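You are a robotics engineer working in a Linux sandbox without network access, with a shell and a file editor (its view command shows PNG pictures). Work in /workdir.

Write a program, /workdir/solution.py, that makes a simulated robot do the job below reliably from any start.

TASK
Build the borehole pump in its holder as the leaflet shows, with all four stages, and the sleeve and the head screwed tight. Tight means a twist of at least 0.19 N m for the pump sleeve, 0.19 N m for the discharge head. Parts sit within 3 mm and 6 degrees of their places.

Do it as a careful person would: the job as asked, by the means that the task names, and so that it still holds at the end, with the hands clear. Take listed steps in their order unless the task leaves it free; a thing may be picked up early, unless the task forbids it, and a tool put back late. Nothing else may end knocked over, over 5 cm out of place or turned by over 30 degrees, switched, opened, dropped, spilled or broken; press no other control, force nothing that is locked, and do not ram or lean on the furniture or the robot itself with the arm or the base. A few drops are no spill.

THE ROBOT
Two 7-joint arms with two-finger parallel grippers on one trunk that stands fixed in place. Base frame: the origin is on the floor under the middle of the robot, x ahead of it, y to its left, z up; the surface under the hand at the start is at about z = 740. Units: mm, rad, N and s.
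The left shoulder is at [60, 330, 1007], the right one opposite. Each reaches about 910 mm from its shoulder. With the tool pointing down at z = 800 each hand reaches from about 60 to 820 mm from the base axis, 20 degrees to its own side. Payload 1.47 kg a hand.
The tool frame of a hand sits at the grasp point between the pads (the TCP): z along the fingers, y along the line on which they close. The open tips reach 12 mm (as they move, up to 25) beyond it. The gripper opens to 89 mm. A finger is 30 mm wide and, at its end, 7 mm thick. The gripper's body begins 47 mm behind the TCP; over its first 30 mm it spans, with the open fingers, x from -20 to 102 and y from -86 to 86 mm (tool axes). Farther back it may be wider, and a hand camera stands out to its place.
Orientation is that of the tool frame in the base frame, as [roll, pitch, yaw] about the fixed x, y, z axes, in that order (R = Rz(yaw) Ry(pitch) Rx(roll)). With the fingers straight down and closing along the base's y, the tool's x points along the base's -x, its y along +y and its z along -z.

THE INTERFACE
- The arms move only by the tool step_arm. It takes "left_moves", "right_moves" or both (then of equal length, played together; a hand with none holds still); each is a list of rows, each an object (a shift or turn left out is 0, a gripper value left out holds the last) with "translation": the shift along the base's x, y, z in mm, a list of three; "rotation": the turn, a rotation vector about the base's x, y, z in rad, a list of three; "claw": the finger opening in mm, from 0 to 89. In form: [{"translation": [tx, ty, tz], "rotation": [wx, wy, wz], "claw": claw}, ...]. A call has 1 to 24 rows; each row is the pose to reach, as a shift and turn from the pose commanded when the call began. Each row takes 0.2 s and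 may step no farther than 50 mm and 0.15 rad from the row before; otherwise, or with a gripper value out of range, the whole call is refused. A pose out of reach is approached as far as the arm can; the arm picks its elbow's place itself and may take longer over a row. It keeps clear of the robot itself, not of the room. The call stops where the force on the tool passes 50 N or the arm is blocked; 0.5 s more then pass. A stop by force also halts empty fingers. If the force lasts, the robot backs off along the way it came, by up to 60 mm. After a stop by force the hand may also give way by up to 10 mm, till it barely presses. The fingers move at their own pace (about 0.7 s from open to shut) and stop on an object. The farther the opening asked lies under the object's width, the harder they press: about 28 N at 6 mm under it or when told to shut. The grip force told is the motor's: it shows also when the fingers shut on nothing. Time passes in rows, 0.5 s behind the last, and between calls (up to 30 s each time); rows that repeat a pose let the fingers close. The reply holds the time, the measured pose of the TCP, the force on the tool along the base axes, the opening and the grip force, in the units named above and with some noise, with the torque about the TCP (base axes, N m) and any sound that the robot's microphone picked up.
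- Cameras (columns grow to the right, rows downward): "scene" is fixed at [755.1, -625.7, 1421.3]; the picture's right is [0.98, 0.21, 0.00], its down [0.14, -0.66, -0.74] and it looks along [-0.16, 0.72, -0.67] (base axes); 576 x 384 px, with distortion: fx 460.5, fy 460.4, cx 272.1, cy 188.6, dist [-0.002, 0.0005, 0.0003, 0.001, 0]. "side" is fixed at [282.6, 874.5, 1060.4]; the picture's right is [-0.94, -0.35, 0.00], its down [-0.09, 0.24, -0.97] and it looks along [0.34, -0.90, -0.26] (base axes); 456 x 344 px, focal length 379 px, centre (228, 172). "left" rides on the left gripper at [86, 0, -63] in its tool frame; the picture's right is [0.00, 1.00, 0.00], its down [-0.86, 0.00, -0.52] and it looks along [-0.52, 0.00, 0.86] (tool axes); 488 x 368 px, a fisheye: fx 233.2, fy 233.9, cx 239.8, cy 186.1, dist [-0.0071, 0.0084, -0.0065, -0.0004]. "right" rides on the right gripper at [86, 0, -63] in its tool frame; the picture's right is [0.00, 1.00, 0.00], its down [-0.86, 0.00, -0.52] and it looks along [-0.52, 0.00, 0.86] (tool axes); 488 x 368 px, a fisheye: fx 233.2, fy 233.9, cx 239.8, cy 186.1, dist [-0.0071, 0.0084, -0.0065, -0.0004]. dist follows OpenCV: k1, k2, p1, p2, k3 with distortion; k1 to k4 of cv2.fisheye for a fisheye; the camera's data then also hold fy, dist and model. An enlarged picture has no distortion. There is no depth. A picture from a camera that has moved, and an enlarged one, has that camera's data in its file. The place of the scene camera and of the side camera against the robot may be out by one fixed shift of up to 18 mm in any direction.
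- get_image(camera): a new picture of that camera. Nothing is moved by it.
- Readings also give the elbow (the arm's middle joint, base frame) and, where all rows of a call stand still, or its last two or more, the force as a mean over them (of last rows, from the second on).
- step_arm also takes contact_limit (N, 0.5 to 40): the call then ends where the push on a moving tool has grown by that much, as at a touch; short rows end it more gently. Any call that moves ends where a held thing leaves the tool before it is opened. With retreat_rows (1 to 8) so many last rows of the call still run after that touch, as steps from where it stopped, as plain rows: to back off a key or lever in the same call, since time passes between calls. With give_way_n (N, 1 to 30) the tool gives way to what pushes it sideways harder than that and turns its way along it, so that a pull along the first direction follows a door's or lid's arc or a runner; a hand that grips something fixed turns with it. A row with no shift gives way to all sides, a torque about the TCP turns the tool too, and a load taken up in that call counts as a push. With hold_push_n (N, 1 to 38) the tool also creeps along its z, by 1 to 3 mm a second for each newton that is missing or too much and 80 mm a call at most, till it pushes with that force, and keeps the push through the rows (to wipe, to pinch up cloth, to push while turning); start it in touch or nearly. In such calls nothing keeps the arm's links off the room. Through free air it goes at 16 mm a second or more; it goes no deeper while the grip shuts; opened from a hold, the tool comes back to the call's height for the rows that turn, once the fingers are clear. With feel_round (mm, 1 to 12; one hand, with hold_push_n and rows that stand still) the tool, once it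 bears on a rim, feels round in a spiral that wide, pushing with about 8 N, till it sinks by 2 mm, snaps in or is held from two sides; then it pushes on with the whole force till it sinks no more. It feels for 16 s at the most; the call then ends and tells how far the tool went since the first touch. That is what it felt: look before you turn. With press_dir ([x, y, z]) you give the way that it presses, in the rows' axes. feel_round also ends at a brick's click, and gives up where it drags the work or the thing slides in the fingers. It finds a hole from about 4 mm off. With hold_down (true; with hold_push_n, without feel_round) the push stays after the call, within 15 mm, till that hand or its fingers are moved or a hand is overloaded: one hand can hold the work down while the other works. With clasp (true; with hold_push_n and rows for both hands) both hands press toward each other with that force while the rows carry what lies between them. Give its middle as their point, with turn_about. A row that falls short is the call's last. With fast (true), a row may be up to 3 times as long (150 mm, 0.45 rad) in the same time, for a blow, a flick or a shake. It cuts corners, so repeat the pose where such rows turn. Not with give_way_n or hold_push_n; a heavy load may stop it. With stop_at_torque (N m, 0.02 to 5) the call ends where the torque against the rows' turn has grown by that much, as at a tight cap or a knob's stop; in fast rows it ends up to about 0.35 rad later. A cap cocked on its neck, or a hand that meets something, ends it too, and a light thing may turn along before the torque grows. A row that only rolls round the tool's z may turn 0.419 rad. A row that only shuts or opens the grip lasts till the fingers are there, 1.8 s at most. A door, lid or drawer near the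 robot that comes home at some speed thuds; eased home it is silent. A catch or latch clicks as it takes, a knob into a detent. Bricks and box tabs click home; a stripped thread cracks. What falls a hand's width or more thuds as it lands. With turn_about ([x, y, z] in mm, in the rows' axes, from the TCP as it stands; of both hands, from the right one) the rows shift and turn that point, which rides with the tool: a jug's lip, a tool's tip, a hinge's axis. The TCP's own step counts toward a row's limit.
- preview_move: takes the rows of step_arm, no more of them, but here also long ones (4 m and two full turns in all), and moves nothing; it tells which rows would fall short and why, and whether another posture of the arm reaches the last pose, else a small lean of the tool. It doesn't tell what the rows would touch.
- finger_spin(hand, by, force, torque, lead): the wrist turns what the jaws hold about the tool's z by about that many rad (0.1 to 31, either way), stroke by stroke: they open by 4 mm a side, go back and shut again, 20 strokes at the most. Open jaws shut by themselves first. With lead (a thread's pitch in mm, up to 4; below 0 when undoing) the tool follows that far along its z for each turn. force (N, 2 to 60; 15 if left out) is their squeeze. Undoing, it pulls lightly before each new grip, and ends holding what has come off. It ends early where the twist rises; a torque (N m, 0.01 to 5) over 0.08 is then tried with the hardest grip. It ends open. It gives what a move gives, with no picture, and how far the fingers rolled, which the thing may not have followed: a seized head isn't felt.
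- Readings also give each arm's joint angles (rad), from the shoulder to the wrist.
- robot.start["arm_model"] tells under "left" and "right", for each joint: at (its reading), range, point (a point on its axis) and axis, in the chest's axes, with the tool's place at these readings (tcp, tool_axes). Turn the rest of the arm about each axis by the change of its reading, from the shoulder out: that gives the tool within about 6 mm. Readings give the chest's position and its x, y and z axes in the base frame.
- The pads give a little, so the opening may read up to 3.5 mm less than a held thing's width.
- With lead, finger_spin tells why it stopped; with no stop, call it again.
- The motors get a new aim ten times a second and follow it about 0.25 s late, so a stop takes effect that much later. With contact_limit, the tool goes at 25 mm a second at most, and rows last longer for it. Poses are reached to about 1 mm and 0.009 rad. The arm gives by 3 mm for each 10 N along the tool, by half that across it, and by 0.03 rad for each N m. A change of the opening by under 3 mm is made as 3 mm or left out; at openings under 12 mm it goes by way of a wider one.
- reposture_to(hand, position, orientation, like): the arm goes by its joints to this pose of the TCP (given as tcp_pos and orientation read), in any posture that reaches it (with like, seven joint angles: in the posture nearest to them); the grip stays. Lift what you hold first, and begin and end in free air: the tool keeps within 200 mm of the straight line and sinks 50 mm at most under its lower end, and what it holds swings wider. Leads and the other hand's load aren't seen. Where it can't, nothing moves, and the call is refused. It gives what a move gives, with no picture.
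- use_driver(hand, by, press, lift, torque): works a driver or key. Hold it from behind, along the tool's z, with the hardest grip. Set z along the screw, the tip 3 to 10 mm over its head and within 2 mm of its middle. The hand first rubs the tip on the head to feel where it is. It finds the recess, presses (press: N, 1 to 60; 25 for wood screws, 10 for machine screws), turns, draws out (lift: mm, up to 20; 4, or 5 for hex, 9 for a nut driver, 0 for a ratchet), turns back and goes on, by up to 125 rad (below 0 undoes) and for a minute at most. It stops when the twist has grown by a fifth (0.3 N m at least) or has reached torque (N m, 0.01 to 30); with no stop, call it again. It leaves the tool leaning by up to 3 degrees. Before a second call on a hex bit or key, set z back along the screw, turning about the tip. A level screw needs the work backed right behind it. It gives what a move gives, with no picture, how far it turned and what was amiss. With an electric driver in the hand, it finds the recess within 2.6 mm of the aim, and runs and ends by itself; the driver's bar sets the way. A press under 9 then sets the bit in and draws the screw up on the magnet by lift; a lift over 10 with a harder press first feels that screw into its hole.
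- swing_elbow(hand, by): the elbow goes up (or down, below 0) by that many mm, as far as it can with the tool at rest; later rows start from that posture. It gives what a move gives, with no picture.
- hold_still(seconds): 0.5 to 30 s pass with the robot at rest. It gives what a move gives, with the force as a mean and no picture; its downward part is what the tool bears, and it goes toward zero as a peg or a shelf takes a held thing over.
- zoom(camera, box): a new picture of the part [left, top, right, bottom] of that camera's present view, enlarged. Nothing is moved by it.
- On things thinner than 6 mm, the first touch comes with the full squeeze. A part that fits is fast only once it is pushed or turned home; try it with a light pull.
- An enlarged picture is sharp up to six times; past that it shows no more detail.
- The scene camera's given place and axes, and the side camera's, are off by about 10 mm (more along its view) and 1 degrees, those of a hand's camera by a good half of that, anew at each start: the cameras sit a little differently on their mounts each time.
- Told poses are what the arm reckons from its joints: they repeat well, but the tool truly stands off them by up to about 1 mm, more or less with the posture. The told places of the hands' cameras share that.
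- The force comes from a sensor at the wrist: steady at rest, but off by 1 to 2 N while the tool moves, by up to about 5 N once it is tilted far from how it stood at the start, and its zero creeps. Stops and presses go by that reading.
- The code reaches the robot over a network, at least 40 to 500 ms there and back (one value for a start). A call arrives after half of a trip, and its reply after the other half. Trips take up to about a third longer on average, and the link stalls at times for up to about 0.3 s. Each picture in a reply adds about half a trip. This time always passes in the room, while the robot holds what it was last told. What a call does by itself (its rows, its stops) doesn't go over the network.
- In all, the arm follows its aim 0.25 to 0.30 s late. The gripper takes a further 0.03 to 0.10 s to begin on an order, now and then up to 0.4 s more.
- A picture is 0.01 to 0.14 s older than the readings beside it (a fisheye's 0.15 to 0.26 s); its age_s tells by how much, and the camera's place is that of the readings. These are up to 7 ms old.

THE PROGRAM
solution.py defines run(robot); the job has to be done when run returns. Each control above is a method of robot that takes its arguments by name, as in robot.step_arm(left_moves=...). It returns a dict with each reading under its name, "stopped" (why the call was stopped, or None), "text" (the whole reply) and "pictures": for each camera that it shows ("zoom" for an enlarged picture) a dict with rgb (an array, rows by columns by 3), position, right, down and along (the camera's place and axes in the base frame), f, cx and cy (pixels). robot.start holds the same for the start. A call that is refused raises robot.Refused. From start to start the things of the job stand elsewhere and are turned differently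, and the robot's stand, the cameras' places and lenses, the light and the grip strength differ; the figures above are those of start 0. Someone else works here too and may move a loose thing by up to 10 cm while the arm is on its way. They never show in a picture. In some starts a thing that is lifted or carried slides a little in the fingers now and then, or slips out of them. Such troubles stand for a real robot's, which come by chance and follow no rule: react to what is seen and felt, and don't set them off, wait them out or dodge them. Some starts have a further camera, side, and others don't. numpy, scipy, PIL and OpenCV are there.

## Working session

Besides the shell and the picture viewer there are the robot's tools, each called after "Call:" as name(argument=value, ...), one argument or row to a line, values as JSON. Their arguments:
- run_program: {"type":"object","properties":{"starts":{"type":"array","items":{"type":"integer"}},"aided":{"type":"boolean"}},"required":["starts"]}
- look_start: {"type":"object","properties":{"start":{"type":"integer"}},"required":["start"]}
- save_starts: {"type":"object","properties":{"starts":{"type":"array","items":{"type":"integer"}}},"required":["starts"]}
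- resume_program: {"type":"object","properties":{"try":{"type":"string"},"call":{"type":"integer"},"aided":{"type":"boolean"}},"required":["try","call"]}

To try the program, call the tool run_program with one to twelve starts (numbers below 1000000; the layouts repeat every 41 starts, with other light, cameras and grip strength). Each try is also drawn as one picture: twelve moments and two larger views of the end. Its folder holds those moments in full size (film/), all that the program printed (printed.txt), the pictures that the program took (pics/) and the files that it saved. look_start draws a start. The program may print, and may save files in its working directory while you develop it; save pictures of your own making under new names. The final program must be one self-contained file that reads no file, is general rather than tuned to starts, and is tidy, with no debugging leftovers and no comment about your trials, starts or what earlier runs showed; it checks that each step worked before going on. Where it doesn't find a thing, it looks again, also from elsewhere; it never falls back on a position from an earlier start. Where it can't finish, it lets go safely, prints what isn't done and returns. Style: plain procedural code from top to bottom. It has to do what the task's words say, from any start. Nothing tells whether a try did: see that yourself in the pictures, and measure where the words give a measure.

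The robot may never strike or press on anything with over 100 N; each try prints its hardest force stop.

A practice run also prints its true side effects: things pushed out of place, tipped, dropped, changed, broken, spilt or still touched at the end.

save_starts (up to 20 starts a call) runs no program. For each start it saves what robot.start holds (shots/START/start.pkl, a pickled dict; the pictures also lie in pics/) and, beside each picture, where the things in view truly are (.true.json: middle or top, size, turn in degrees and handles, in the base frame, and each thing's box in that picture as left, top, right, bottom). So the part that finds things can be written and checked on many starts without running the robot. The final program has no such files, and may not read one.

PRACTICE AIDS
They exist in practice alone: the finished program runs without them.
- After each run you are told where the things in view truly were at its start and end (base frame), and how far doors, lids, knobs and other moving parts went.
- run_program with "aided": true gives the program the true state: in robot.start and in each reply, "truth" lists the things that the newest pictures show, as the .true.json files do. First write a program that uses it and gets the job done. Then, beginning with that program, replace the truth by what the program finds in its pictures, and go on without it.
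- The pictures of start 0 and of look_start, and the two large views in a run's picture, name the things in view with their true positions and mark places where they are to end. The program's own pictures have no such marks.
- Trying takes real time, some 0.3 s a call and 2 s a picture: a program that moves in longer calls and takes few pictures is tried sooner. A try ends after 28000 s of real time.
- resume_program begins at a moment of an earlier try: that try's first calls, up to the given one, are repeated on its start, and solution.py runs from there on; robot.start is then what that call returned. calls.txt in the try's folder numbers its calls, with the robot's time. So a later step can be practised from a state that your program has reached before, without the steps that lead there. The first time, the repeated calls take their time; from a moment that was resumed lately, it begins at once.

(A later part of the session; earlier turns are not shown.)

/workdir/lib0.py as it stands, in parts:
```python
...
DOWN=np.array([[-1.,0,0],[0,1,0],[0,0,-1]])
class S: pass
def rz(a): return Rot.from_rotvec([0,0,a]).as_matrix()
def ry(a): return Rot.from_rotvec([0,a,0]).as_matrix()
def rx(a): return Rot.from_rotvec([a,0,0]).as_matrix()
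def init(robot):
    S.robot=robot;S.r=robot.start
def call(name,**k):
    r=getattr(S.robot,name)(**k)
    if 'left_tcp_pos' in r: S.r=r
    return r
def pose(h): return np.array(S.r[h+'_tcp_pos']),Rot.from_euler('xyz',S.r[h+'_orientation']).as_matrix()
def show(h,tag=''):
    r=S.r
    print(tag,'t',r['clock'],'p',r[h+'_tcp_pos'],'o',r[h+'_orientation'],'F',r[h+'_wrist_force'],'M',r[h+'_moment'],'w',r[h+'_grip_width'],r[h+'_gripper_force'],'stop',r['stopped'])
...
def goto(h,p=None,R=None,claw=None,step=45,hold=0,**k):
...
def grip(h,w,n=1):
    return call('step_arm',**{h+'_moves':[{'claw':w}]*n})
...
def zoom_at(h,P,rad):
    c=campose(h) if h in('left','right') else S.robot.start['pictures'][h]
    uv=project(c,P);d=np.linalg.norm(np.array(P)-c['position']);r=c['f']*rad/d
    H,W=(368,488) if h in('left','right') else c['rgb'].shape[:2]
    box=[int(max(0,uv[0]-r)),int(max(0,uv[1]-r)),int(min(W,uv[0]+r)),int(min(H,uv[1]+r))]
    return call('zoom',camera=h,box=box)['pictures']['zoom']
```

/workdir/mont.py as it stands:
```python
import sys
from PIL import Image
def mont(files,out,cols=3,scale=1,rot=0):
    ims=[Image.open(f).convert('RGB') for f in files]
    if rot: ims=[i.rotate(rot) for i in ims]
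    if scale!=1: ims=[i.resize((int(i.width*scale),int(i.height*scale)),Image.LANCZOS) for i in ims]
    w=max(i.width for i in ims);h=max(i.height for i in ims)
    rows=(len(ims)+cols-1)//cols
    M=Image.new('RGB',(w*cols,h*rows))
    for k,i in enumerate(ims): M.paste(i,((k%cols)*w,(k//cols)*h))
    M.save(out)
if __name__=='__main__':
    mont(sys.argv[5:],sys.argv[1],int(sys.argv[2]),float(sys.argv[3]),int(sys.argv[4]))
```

View /workdir/tmp/a.png

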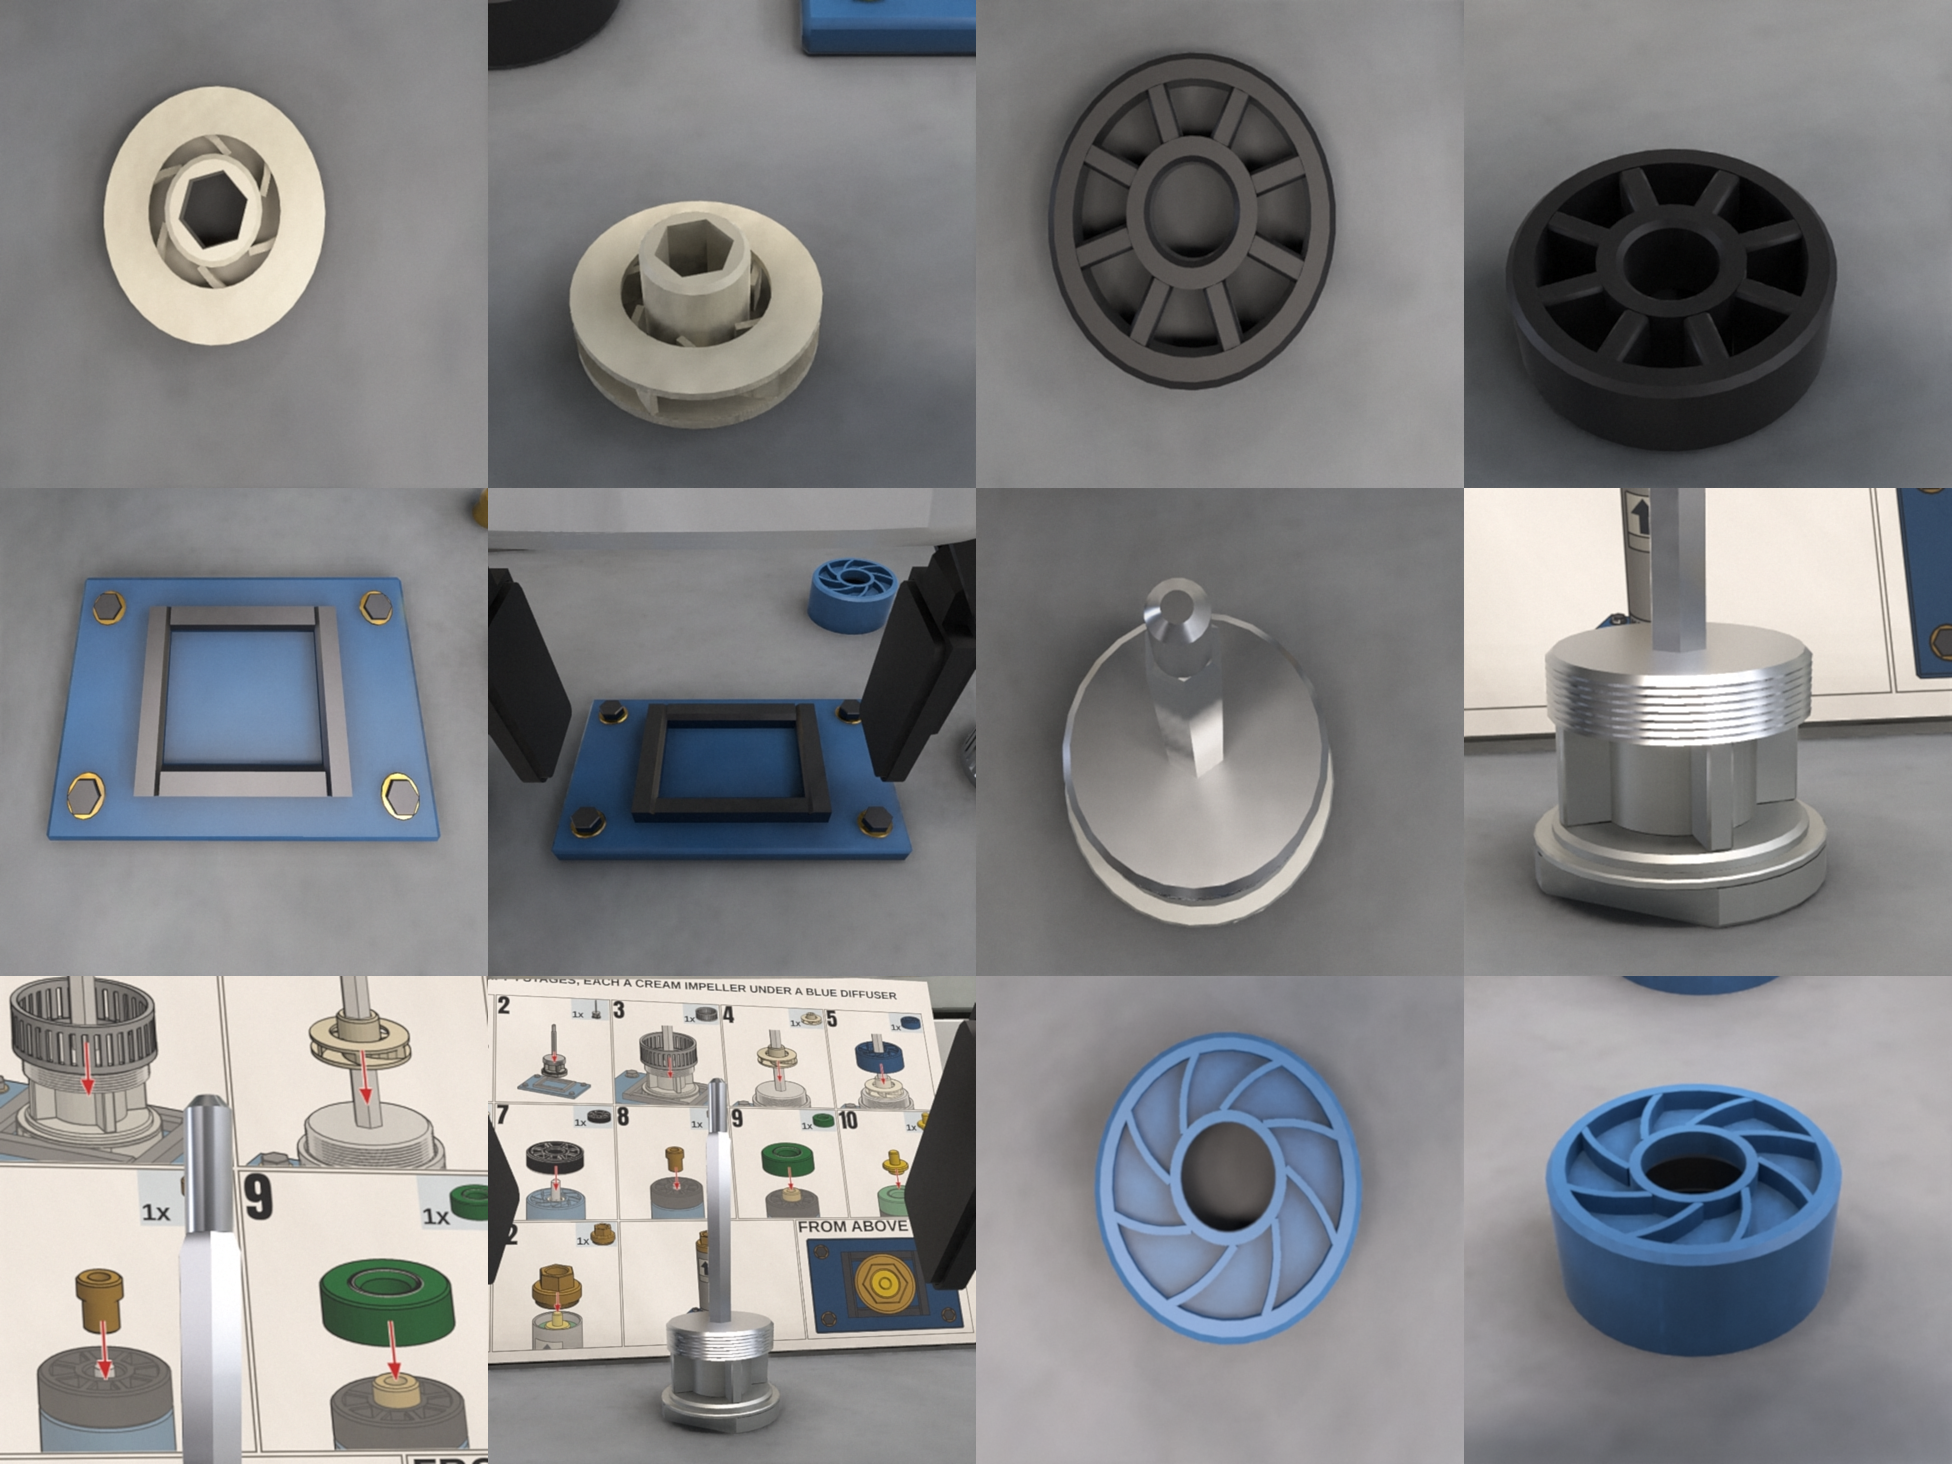

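View /workdir/tmp/b.png

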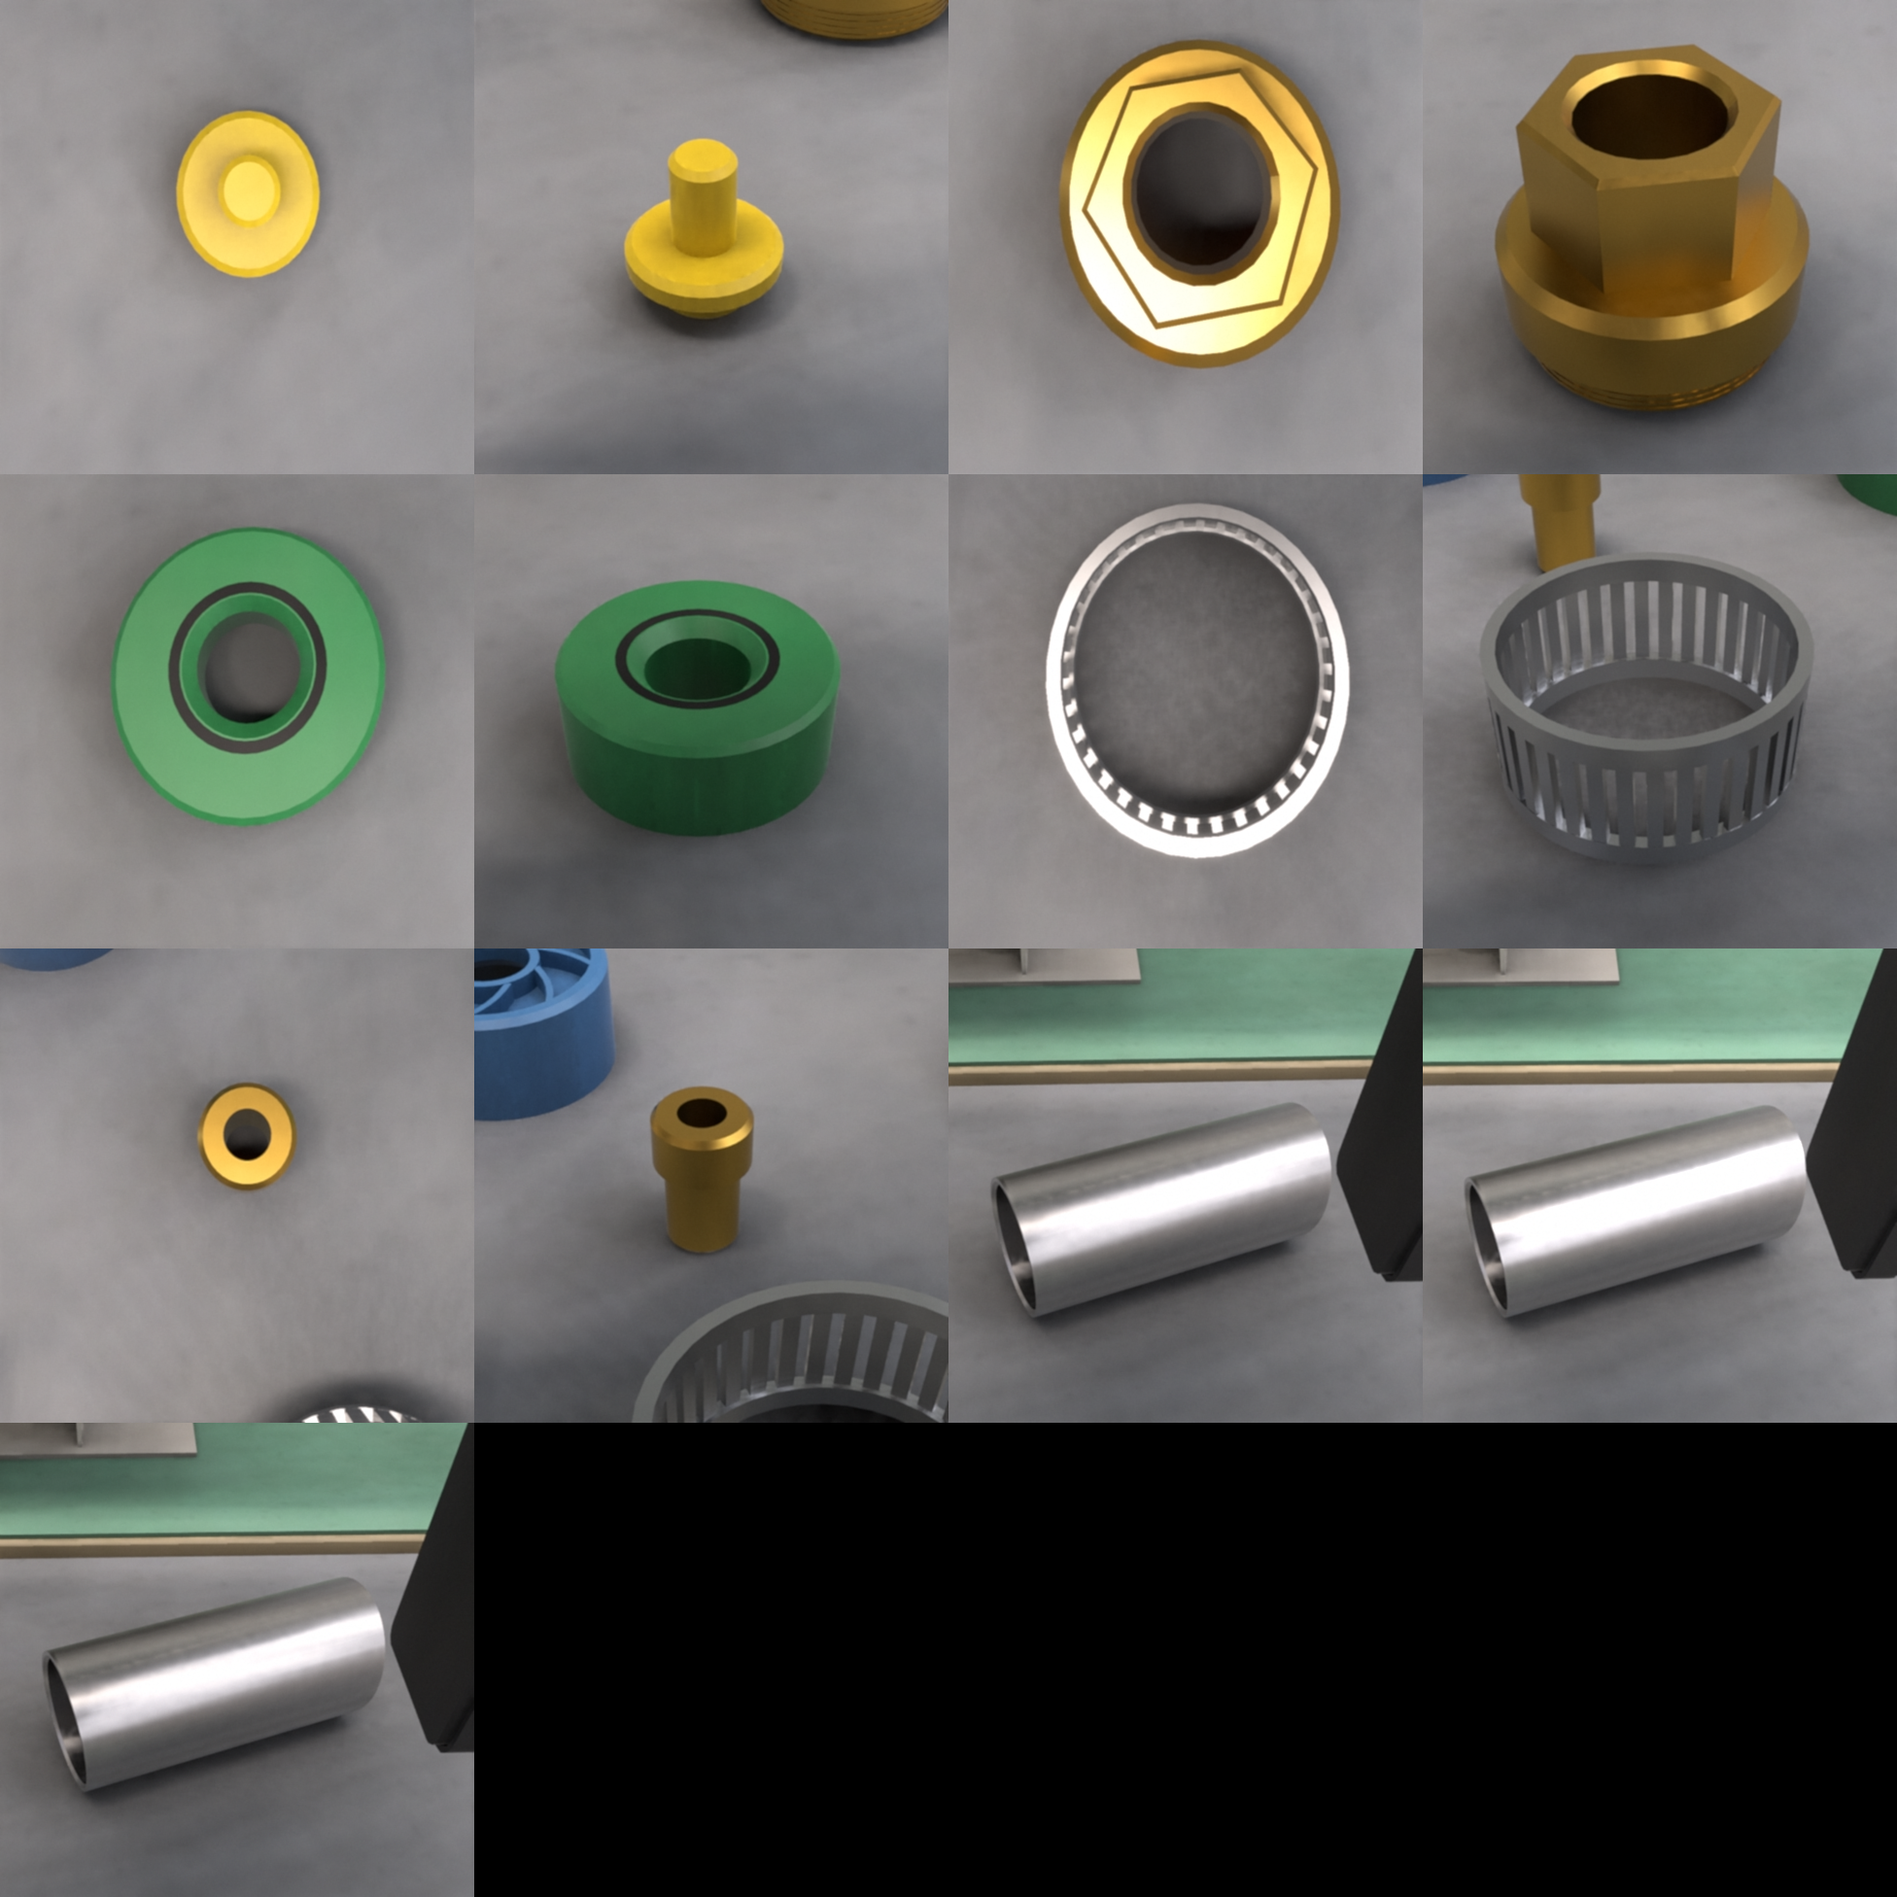

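```bash
cd /workdir; cat > e.py <<'E'
def run(robot):
    init(robot)
    # right camera looks along +y at left gripper
    goto('left',[450,200,950],DOWN,hold=1)
    Rr=rx(np.pi/2-0.545)@rz(np.pi/2)@DOWN
    goto('right',[450,-200,1000],rz(np.pi/2)@DOWN,hold=1);show('right')
    goto('right',[450,-150,1060],Rr,hold=1);show('right')
    p=zoom_at('right',[430,200,1030],150); print(p['position'],p['along'])
    grip('left',45)
    p=zoom_at('right',[430,200,990],90)
    goto('left',[450,200,950],rz(-np.pi/2)@DOWN,hold=1);show('left')
    p=zoom_at('right',[450,200,1030],150)
    for w in (89,70,58,50,40,18,10,0):
        grip('left',w);show('left')
        p=zoom_at('right',[450,200,975],70)
        p=call('get_image',camera='left')
E
cat lib0.py e.py > solution.py
```

```text
(no output)
```

Call:
run_program(
  starts=[0],
  aided=true,
)

```text
start 0: the program ran to its end; ended at 29 s after 32 calls; force stops 0; side effects: none; picture: runs/007_start0/film.png
truly, at the start (base frame, mm): inlet body middle [701.0, 270.0, 813.0], turned 64.0 degrees; inlet screen middle [574.0, -56.0, 752.0], turned 141.0 degrees; stage impeller middle [376.0, 201.0, 749.0], turned 68.0 degrees; stage diffuser middle [437.0, -4.0, 750.0], turned 56.0 degrees; stage impeller middle [456.0, 169.0, 749.0], turned 44.0 degrees; stage diffuser middle [564.0, -151.0, 750.0], turned 159.0 degrees; stage impeller middle [542.0, 386.0, 749.0], turned -54.0 degrees; stage diffuser middle [438.0, -147.0, 750.0], turned -41.0 degrees; stage impeller middle [680.0, 414.0, 749.0], turned -106.0 degrees; stage diffuser middle [708.0, 6.0, 750.0], turned -106.0 degrees; bearing spider middle [547.0, 211.0, 748.0], turned 155.0 degrees; flanged shaft bush middle [645.0, -38.0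, 752.0], turned -169.0 degrees; valve seat middle [686.0, -134.0, 749.0], turned 7.0 degrees; valve poppet middle [470.0, -245.0, 754.0], turned 154.0 degrees; pump sleeve middle [871.0, -116.0, 769.0], turned 19.0 degrees; discharge head middle [588.0, -287.0, 762.0], turned -83.0 degrees
truly, at the end (base frame, mm): inlet body middle [701.0, 270.0, 813.0], turned 64.0 degrees; inlet screen middle [574.0, -56.0, 752.0], turned 141.0 degrees; stage impeller middle [376.0, 201.0, 749.0], turned 68.0 degrees; stage diffuser middle [437.0, -4.0, 750.0], turned 56.0 degrees; stage impeller middle [456.0, 169.0, 749.0], turned 44.0 degrees; stage diffuser middle [564.0, -151.0, 750.0], turned 159.0 degrees; stage impeller middle [542.0, 386.0, 749.0], turned -54.0 degrees; stage diffuser middle [438.0, -147.0, 750.0], turned -41.0 degrees; stage impeller middle [680.0, 414.0, 749.0], turned -106.0 degrees; stage diffuser middle [708.0, 6.0, 750.0], turned -106.0 degrees; bearing spider middle [547.0, 211.0, 748.0], turned 155.0 degrees; flanged shaft bush middle [645.0, -38.0, 752.0], turned -169.0 degrees; valve seat middle [686.0, -134.0, 749.0], turned 7.0 degrees; valve poppet middle [470.0, -245.0, 754.0], turned 154.0 degrees; pump sleeve middle [871.0, -116.0, 769.0], turned 19.0 degrees; discharge head middle [588.0, -287.0, 762.0], turned -83.0 degrees
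 t 5.2 p [446.9, -197.6, 1002.7] o [-3.138, 0.002, -1.791] F [-0.6, -0.1, -0.1] M [0.01, -0.07, 0.0] w 88.8 0.0 stop None
 t 7.0 p [446.9, -197.3, 1002.4] o [3.141, 0.009, -1.791] F [-0.2, 0.1, 0.3] M [-0.01, -0.03, 0.0] w 88.8 0.1 stop None
[ 428.2 -281.5 1064.4] [ 0.1162  0.5124 -0.8509]
 t 12.2 p [448.6, 199.5, 950.1] o [-3.14, 0.0, 1.855] F [0.0, 0.0, 0.3] M [0.01, -0.01, 0.0] w 44.8 0.0 stop None
 t 14.0 p [448.6, 199.7, 950.2] o [-3.141, -0.004, 1.857] F [-0.1, -0.2, 0.0] M [0.03, -0.02, 0.0] w 88.8 0.0 stop None
 t 16.0 p [448.6, 199.7, 950.2] o [-3.141, -0.004, 1.857] F [0.0, -0.3, 0.0] M [0.04, 0.0, 0.0] w 69.6 0.0 stop None
 t 17.9 p [448.6, 199.7, 950.2] o [-3.141, -0.004, 1.857] F [-0.2, -0.1, 0.1] M [0.02, -0.03, 0.0] w 57.5 0.0 stop None
 t 20.0 p [448.6, 199.7, 950.2] o [-3.141, -0.004, 1.857] F [0.1, -0.1, 0.0] M [0.01, 0.01, 0.0] w 49.6 0.1 stop None
 t 22.1 p [448.6, 199.7, 950.2] o [-3.141, -0.004, 1.857] F [0.0, -0.2, 0.2] M [0.03, -0.01, 0.0] w 39.6 0.1 stop None
 t 24.2 p [448.6, 199.7, 950.2] o [-3.141, -0.004, 1.857] F [0.0, 0.0, 0.1] M [0.0, -0.01, 0.0] w 17.6 0.2 stop None
 t 26.2 p [448.6, 199.7, 950.2] o [-3.141, -0.004, 1.857] F [0.1, -0.2, 0.2] M [0.03, 0.01, 0.0] w 9.7 0.1 stop None
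 t 28.2 p [448.6, 199.7, 950.2] o [-3.141, -0.004, 1.857] F [0.0, -0.2, 0.0] M [0.03, 0.0, 0.01] w 0.0 22.2 stop None
```

```bash
cd /workdir; d=$(ls -d runs/* | tail -1); python3 mont.py tmp/a.png 4 1 180 $(ls $d/pics/*zoom.png | head -12); ls $d/pics/*zoom.png | xargs -n1 basename | tr '\n' ' '
```

```text
005_zoom.png 007_zoom.png 010_zoom.png 012_zoom.png 015_zoom.png 019_zoom.png 022_zoom.png 025_zoom.png 029_zoom.png 032_zoom.png 035_zoom.png 
```

View /workdir/tmp/a.png

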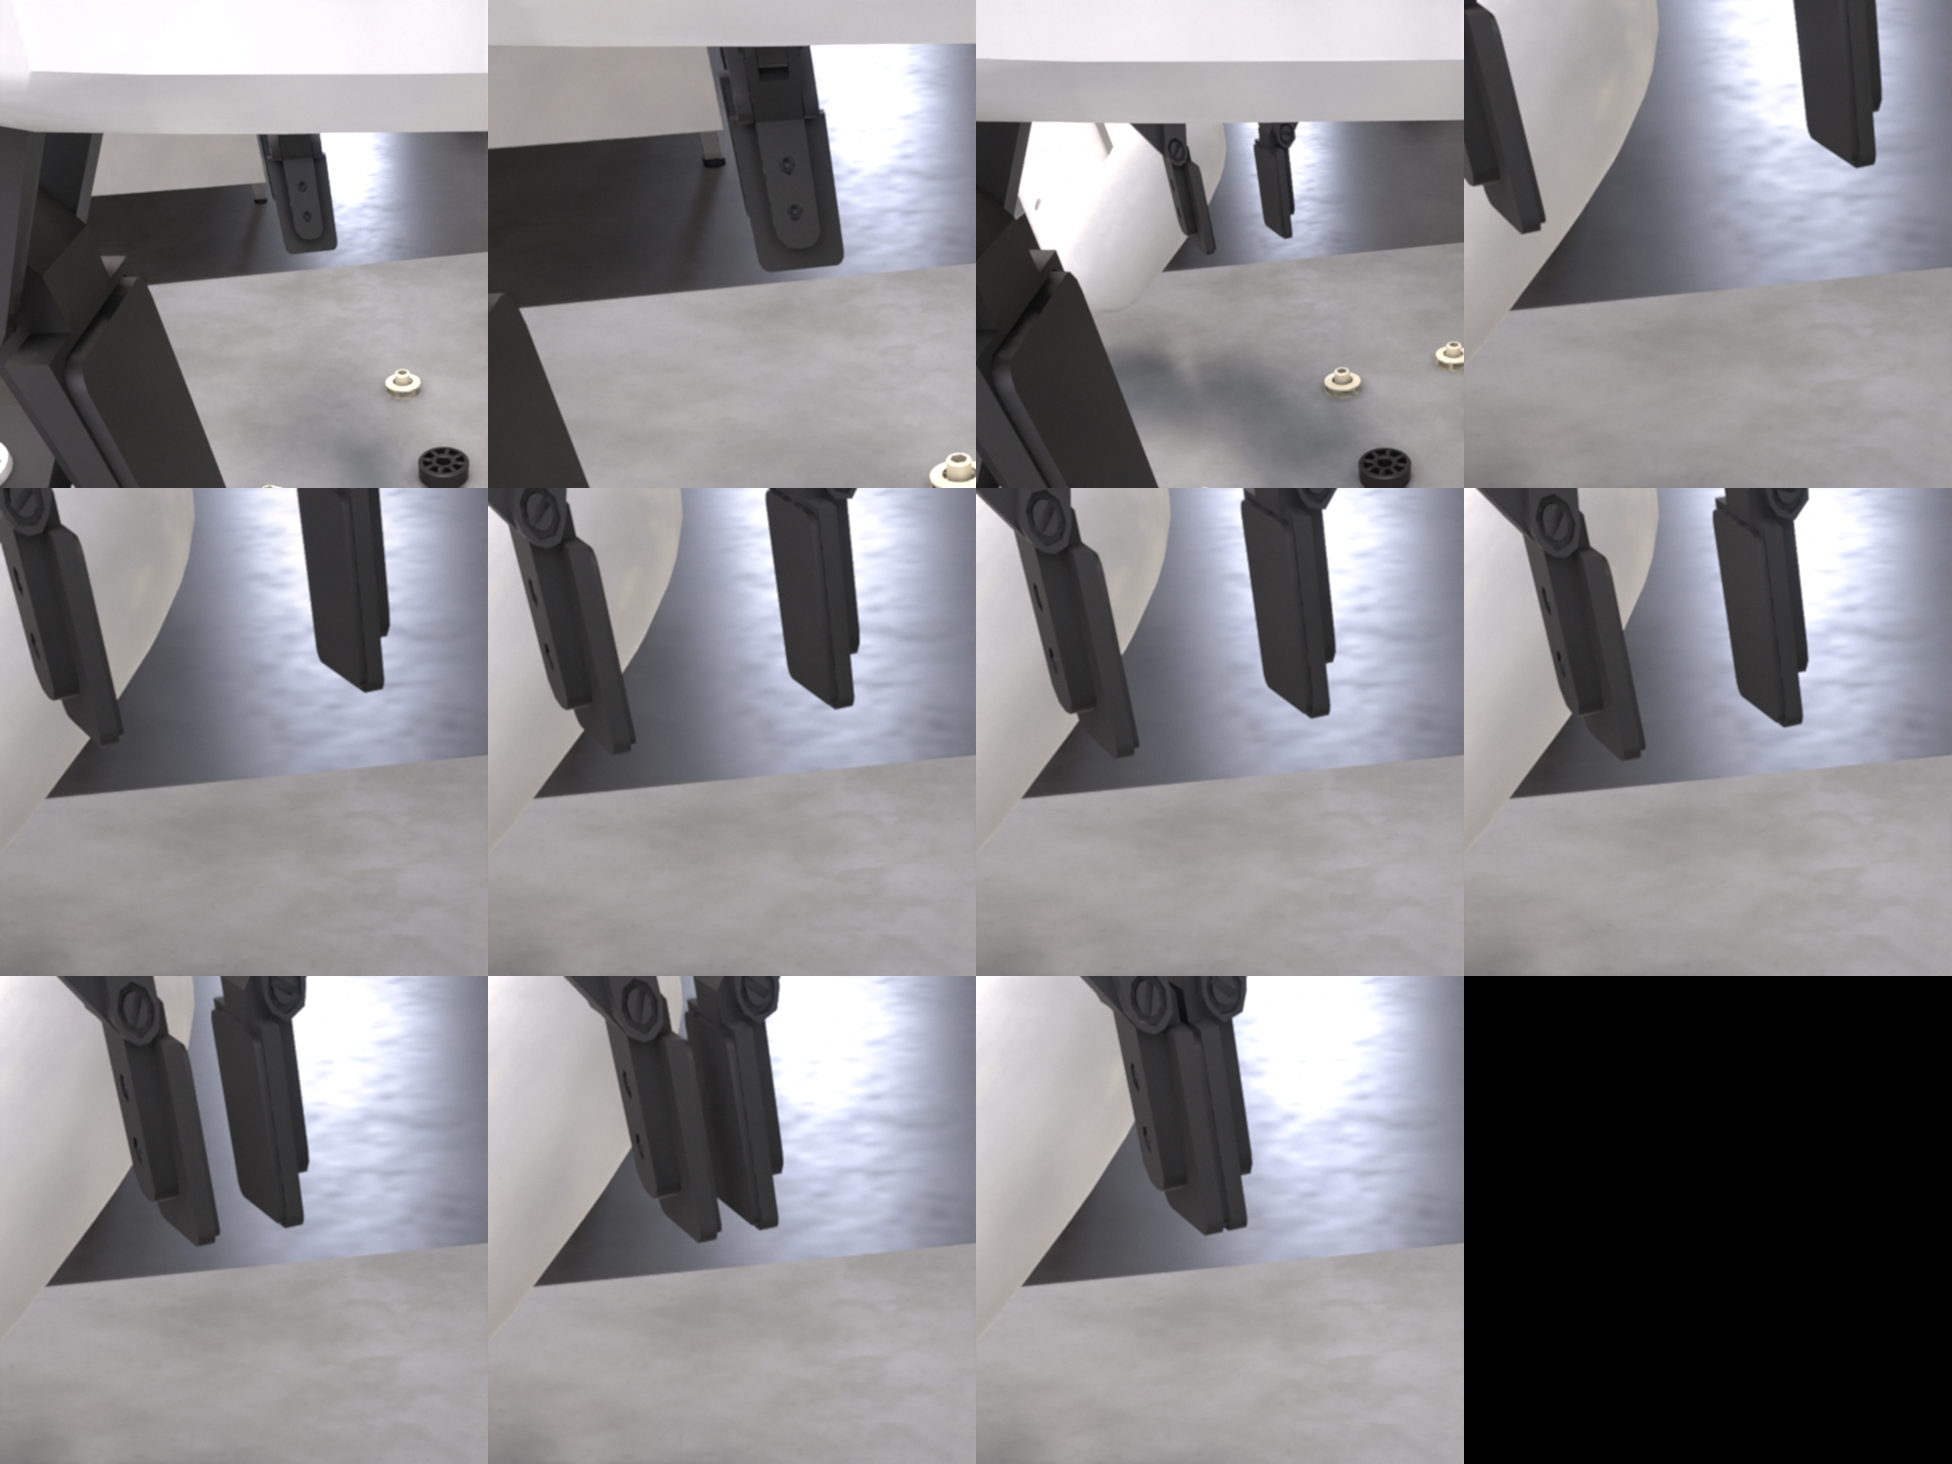

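```bash
cd /workdir; cat > e.py <<'E'
def run(robot):
    init(robot)
    a=0.358
    goto('left',[500,300,850],rz(a)@DOWN,hold=1);show('left')
    p=zoom_at('side',[470,290,950],170)
    p=zoom_at('side',[470,290,900],90)
    grip('left',45)
    p=zoom_at('side',[470,290,900],90)
    goto('left',[500,300,850],rz(a+np.pi/2)@DOWN,hold=1);show('left')
    p=zoom_at('side',[500,300,950],170)
    for w in (89,70,58,40,18,0):
        grip('left',w);show('left')
        p=zoom_at('side',[500,300,900],90)
    goto('left',[500,300,850],rz(a+np.pi)@DOWN,hold=1);show('left')
    p=zoom_at('side',[520,300,950],170)
    goto('left',[500,300,850],rz(a+1.5*np.pi)@DOWN,hold=1);show('left')
    p=zoom_at('side',[500,300,950],170)
    print(S.r['text'])
E
cat lib0.py e.py > solution.py
```

```text
(no output)
```

Call:
run_program(
  starts=[0],
  aided=true,
)

```text
start 0: the program ran to its end; ended at 26 s after 23 calls; force stops 0; side effects: none; picture: runs/008_start0/film.png
truly, at the start (base frame, mm): inlet body middle [701.0, 270.0, 813.0], turned 64.0 degrees; inlet screen middle [574.0, -56.0, 752.0], turned 141.0 degrees; stage impeller middle [376.0, 201.0, 749.0], turned 68.0 degrees; stage diffuser middle [437.0, -4.0, 750.0], turned 56.0 degrees; stage impeller middle [456.0, 169.0, 749.0], turned 44.0 degrees; stage diffuser middle [564.0, -151.0, 750.0], turned 159.0 degrees; stage impeller middle [542.0, 386.0, 749.0], turned -54.0 degrees; stage diffuser middle [438.0, -147.0, 750.0], turned -41.0 degrees; stage impeller middle [680.0, 414.0, 749.0], turned -106.0 degrees; stage diffuser middle [708.0, 6.0, 750.0], turned -106.0 degrees; bearing spider middle [547.0, 211.0, 748.0], turned 155.0 degrees; flanged shaft bush middle [645.0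, -38.0, 752.0], turned -169.0 degrees; valve seat middle [686.0, -134.0, 749.0], turned 7.0 degrees; valve poppet middle [470.0, -245.0, 754.0], turned 154.0 degrees; pump sleeve middle [871.0, -116.0, 769.0], turned 19.0 degrees; discharge head middle [588.0, -287.0, 762.0], turned -83.0 degrees
truly, at the end (base frame, mm): inlet body middle [701.0, 270.0, 813.0], turned 64.0 degrees; inlet screen middle [574.0, -56.0, 752.0], turned 141.0 degrees; stage impeller middle [376.0, 201.0, 749.0], turned 68.0 degrees; stage diffuser middle [437.0, -4.0, 750.0], turned 56.0 degrees; stage impeller middle [456.0, 169.0, 749.0], turned 44.0 degrees; stage diffuser middle [564.0, -151.0, 750.0], turned 159.0 degrees; stage impeller middle [542.0, 386.0, 749.0], turned -54.0 degrees; stage diffuser middle [438.0, -147.0, 750.0], turned -41.0 degrees; stage impeller middle [680.0, 414.0, 749.0], turned -106.0 degrees; stage diffuser middle [708.0, 6.0, 750.0], turned -106.0 degrees; bearing spider middle [547.0, 211.0, 748.0], turned 155.0 degrees; flanged shaft bush middle [645.0, -38.0, 752.0], turned -169.0 degrees; valve seat middle [686.0, -134.0, 749.0], turned 7.0 degrees; valve poppet middle [470.0, -245.0, 754.0], turned 154.0 degrees; pump sleeve middle [871.0, -116.0, 769.0], turned 19.0 degrees; discharge head middle [588.0, -287.0, 762.0], turned -83.0 degrees
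 t 1.8 p [499.3, 300.1, 849.6] o [3.138, -0.004, -2.784] F [-0.1, 0.0, 0.2] M [0.0, -0.02, 0.01] w 88.8 0.1 stop None
 t 7.8 p [500.5, 300.4, 850.2] o [-3.138, 0.003, -1.217] F [0.1, 0.1, 0.0] M [-0.01, 0.01, 0.0] w 44.8 0.1 stop None
 t 9.6 p [500.4, 300.4, 850.2] o [-3.138, 0.003, -1.217] F [-0.1, 0.0, 0.2] M [-0.01, -0.02, 0.0] w 88.8 0.1 stop None
 t 11.2 p [500.4, 300.4, 850.2] o [-3.138, 0.003, -1.217] F [0.0, 0.1, 0.0] M [-0.02, 0.0, 0.0] w 69.6 0.1 stop None
 t 12.7 p [500.4, 300.4, 850.2] o [-3.138, 0.003, -1.217] F [-0.1, 0.0, 0.1] M [0.0, -0.01, 0.0] w 57.5 0.1 stop None
 t 14.3 p [500.4, 300.4, 850.2] o [-3.138, 0.003, -1.217] F [0.0, 0.2, 0.1] M [-0.03, 0.0, 0.01] w 39.6 0.2 stop None
 t 15.9 p [500.4, 300.4, 850.2] o [-3.138, 0.003, -1.217] F [0.0, 0.2, 0.1] M [-0.03, 0.01, 0.0] w 17.6 0.1 stop None
 t 17.5 p [500.4, 300.4, 850.2] o [-3.138, 0.003, -1.217] F [-0.2, 0.0, 0.0] M [0.0, -0.02, 0.0] w 0.0 22.7 stop None
 t 21.3 p [500.5, 300.1, 849.9] o [-3.141, 0.002, 0.359] F [-0.1, 0.1, 0.2] M [-0.01, -0.01, 0.0] w 0.0 22.8 stop None
 t 25.1 p [499.7, 299.7, 850.4] o [3.141, 0.0, 1.928] F [0.0, -0.2, -0.1] M [0.03, -0.01, 0.0] w 0.0 23.0 stop None
clock: 25.1
left_tcp_pos: [499.7, 299.7, 850.4]
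left_orientation: [3.141, 0.0, 1.928]
left_wrist_force: [0.0, -0.2, -0.1]
left_moment: [0.03, -0.01, 0.0]
left_grip_width: 0.0
left_gripper_force: 23.0
left_joint angles: [2.36, -0.117, -2.285, 2.314, -0.127, 0.754, 2.093]
left_elbow: [135.9, 349.8, 1294.0]
right_tcp_pos: [425.5, -181.9, 1016.9]
right_orientation: [3.14, 0.002, 3.142]
right_wrist_force: [-0.2, 0.0, 0.3]
right_moment: [0.0, -0.03, 0.0]
right_grip_width: 88.8
right_gripper_force: 0.0
right_joint angles: [1.424, -0.476, -0.873, 2.171, -0.372, 1.306, -2.429]
right_elbow: [85.0, -439.0, 1283.1]
left joints allow a turn about the tool's z of: [5.76, -0.873]
chest position: [0.0, 0.0, 1007.1]
chest axes: [[1.0, 0.0, 0.0], [0.0, 1.0, 0.0], [0.0, 0.0, 1.0]]
```

```bash
cd /workdir; d=$(ls -d runs/* | tail -1); python3 mont.py tmp/a.png 4 1 0 $(ls $d/pics/*zoom.png | head -12); ls $d/pics/*zoom.png | xargs -n1 basename | tr '\n' ' '
```

```text
002_zoom.png 003_zoom.png 005_zoom.png 008_zoom.png 010_zoom.png 012_zoom.png 014_zoom.png 017_zoom.png 019_zoom.png 021_zoom.png 024_zoom.png 026_zoom.png 
```

View /workdir/tmp/a.png

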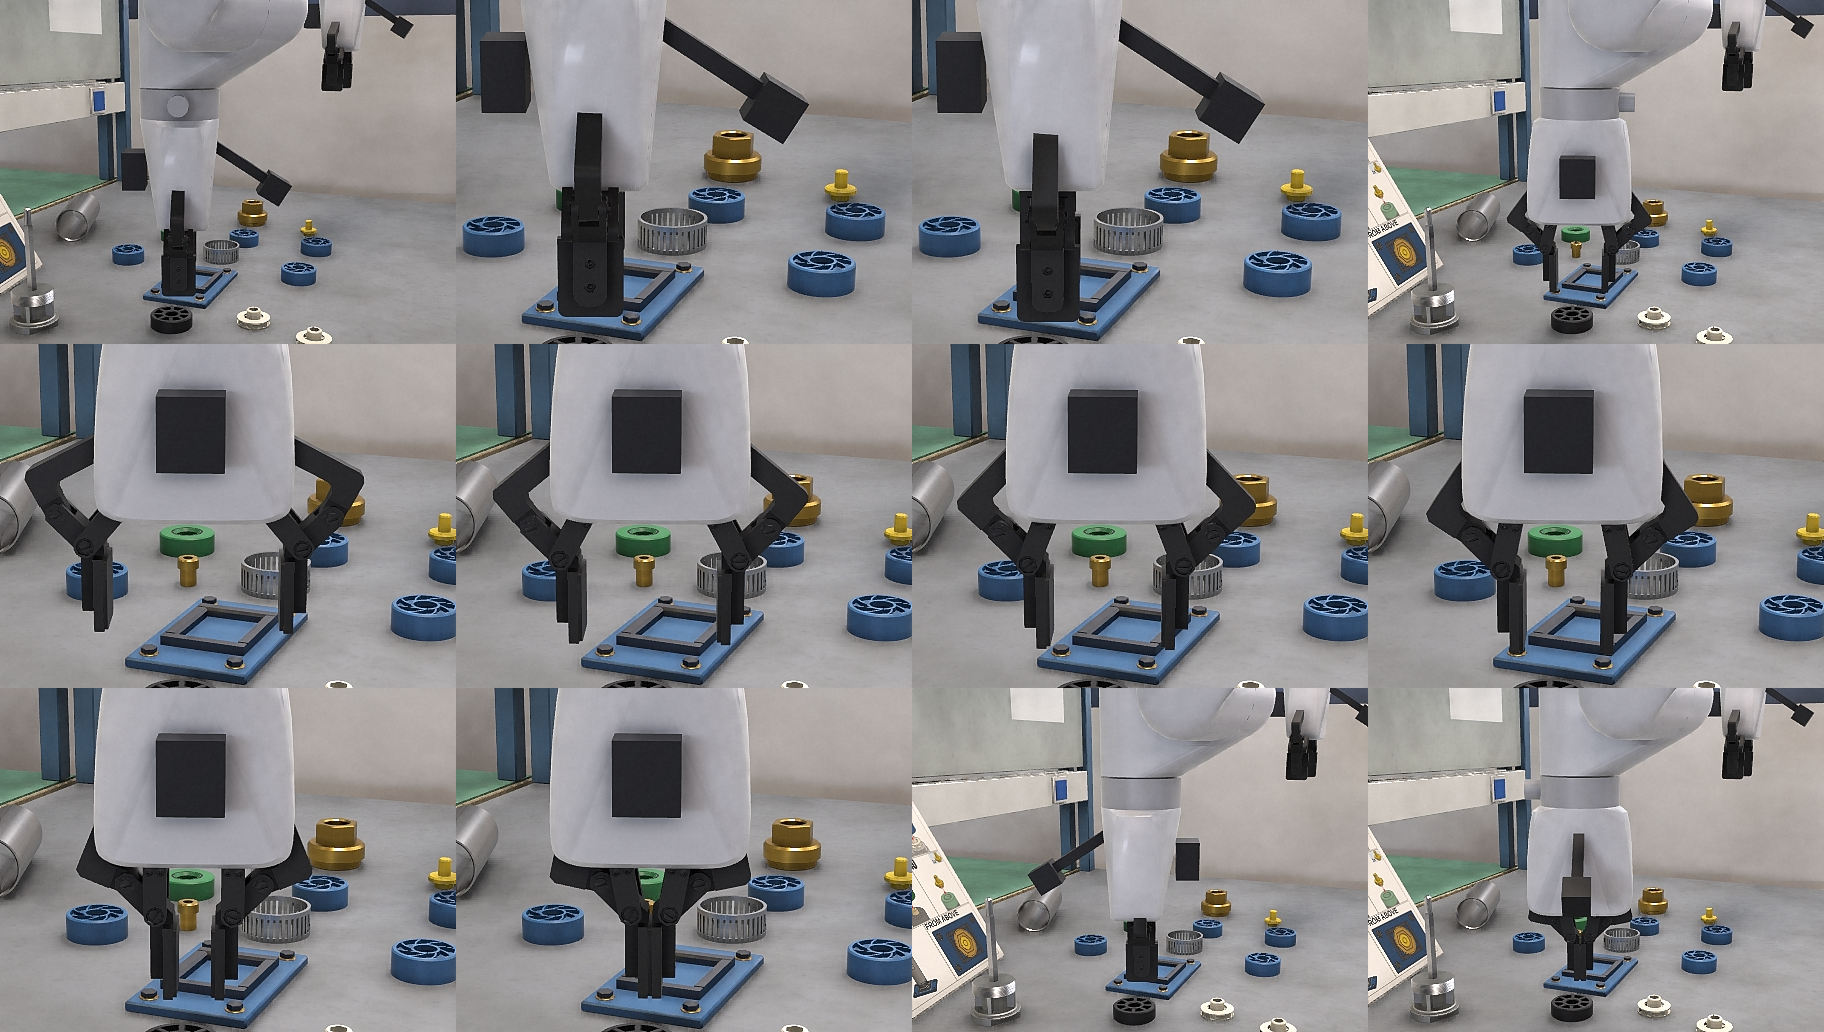

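```bash
cd /workdir; cat >> lib0.py <<'E'
SH={'left':np.array([60,330,1007.]),'right':np.array([60,-330,1007.])}
def ori(yaw,tilt=0): return rz(yaw)@ry(tilt)@DOWN
def az(h,p): d=np.array(p)-SH[h]; return np.arctan2(d[1],d[0])
def move(h,p,R,claw=None,hold=1,step=45,preview=False,**k):
    p0,R0=pose(h);p=np.array(p,float)
    def split(R):
        z=-R[:,2];ax=np.cross([0,0,1],z);s=np.linalg.norm(ax)
        w=ax/max(s,1e-9)*np.arctan2(s,z[2])
        Y=Rot.from_rotvec(-w).as_matrix()@R@DOWN.T
        return w,np.arctan2(Y[1,0],Y[0,0])
    w0,y0=split(R0);w1,y1=split(R)
    j7=S.r[h+'_joint angles'][6]
    rel0=np.pi+(j7 if h=='left' else -j7)
    a0=az(h,p0); y0=y0+2*np.pi*np.round((a0+rel0-y0)/(2*np.pi))
    a1=az(h,p); y1=a1+(y1-a1)%(2*np.pi)
    n=int(max(1,np.ceil(np.linalg.norm(p-p0)/step),np.ceil((abs(y1-y0)+np.linalg.norm(w1-w0))/0.14)))
    W=[(p0+(p-p0)*i/n,Rot.from_rotvec(w0+(w1-w0)*i/n).as_matrix()@ori(y0+(y1-y0)*i/n)) for i in range(1,n+1)]
    W+=[W[-1]]*hold
    while W:
        pc,Rc=pose(h);ch,W=W[:18],W[18:]
        rows=[{'translation':(a-pc).tolist(),'rotation':Rot.from_matrix(b@Rc.T).as_rotvec().tolist()} for a,b in ch]
        if claw is not None:
            for x in rows:x['claw']=claw
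        r=call('step_arm',**{h+'_moves':rows},**k)
        if r['stopped']: break
    return r
def view_pose(P,yaw,elev,dist,tilt=0):
    # camera sees P from horizontal direction yaw, at angle elev from vertical
    R=ori(yaw,tilt)
    c=np.array(P)+dist*(rz(yaw)@[-np.sin(elev),0,np.cos(elev)])
    return c-R@[86,0,-63],R
E
cat > e.py <<'E'
def run(robot):
    init(robot)
    r=robot.preview_move(left_moves=[{'translation':[400,0,-100]},{'rotation':[0,0,-1.5]}]);print(r)
    r=robot.preview_move(left_moves=[{'translation':[100,0,-100]},{'rotation':[0,0,3.5]},{'rotation':[0,0,5.0]}]);print({k:v for k,v in r.items() if k!='truth'})
    goto('right',[350,-350,1020],DOWN)
    H=np.array([565,85,750.])
    for yaw,el,d in [(0,.5,230),(0,.2,300),(0,.75,250),(1.57,.5,230),(3.14,.5,230),(3.14,.2,300),(4.7,.5,230),(4.7,.75,230)]:
        move('left',*view_pose(H,yaw,el,d));show('left');print(S.r['left_joint angles'],S.r['left_elbow'])
        zoom_at('left',H,85)
    for P,rad in [((456,169,750),30),((547,211,750),35),((437,-4,750),35),((574,-56,752),40),((645,-38,752),25)]:
        P=np.array(P,float)
        for yaw,el,d in [(0,.25,200),(0,.9,190),(4.7,.9,190)]:
            move('left',*view_pose(P,yaw,el,d));show('left')
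            zoom_at('left',P,rad)
    move('left',[450,250,950],DOWN)
    move('left',*view_pose([701,270,780],0.5,0.5,250));zoom_at('left',[701,270,770],45);zoom_at('left',[701,270,870],30)
    move('left',[520,200,950],ori(0.5))
    move('left',*view_pose([701,270,780],0.5,1.35,260,-0.6));show('left');zoom_at('left',[701,270,770],45);zoom_at('left',[701,270,870],30)
    move('left',[520,200,950],ori(0.5))
    move('left',[400,400,1000],ori(0.5))
    for yaw,el,d in [(0,.5,230),(0,.2,300),(-1.57,.5,230),(-2.6,.3,230),(-4.7,.5,230)]:
        move('right',*view_pose(H,yaw,el,d));show('right');print(S.r['right_joint angles'],S.r['right_elbow'])
        zoom_at('right',H,85)
    for P,rad in [((470,-245,754),25),((588,-287,762),42),((686,-134,749),35)]:
        P=np.array(P,float)
        for yaw,el,d,t in [(0,.25,200,0),(0,.9,210,0),(0,1.3,250,-0.5)]:
            move('right',*view_pose(P,yaw,el,d,t));show('right')
            zoom_at('right',P,rad)
            move('right',pose('right')[0]+[0,0,60],DOWN)
E
cat lib0.py e.py > solution.py
cat > last.sh <<'E'
ls -d /workdir/runs/* | sort -V | tail -${1:-1}
E
```

```text
(no output)
```

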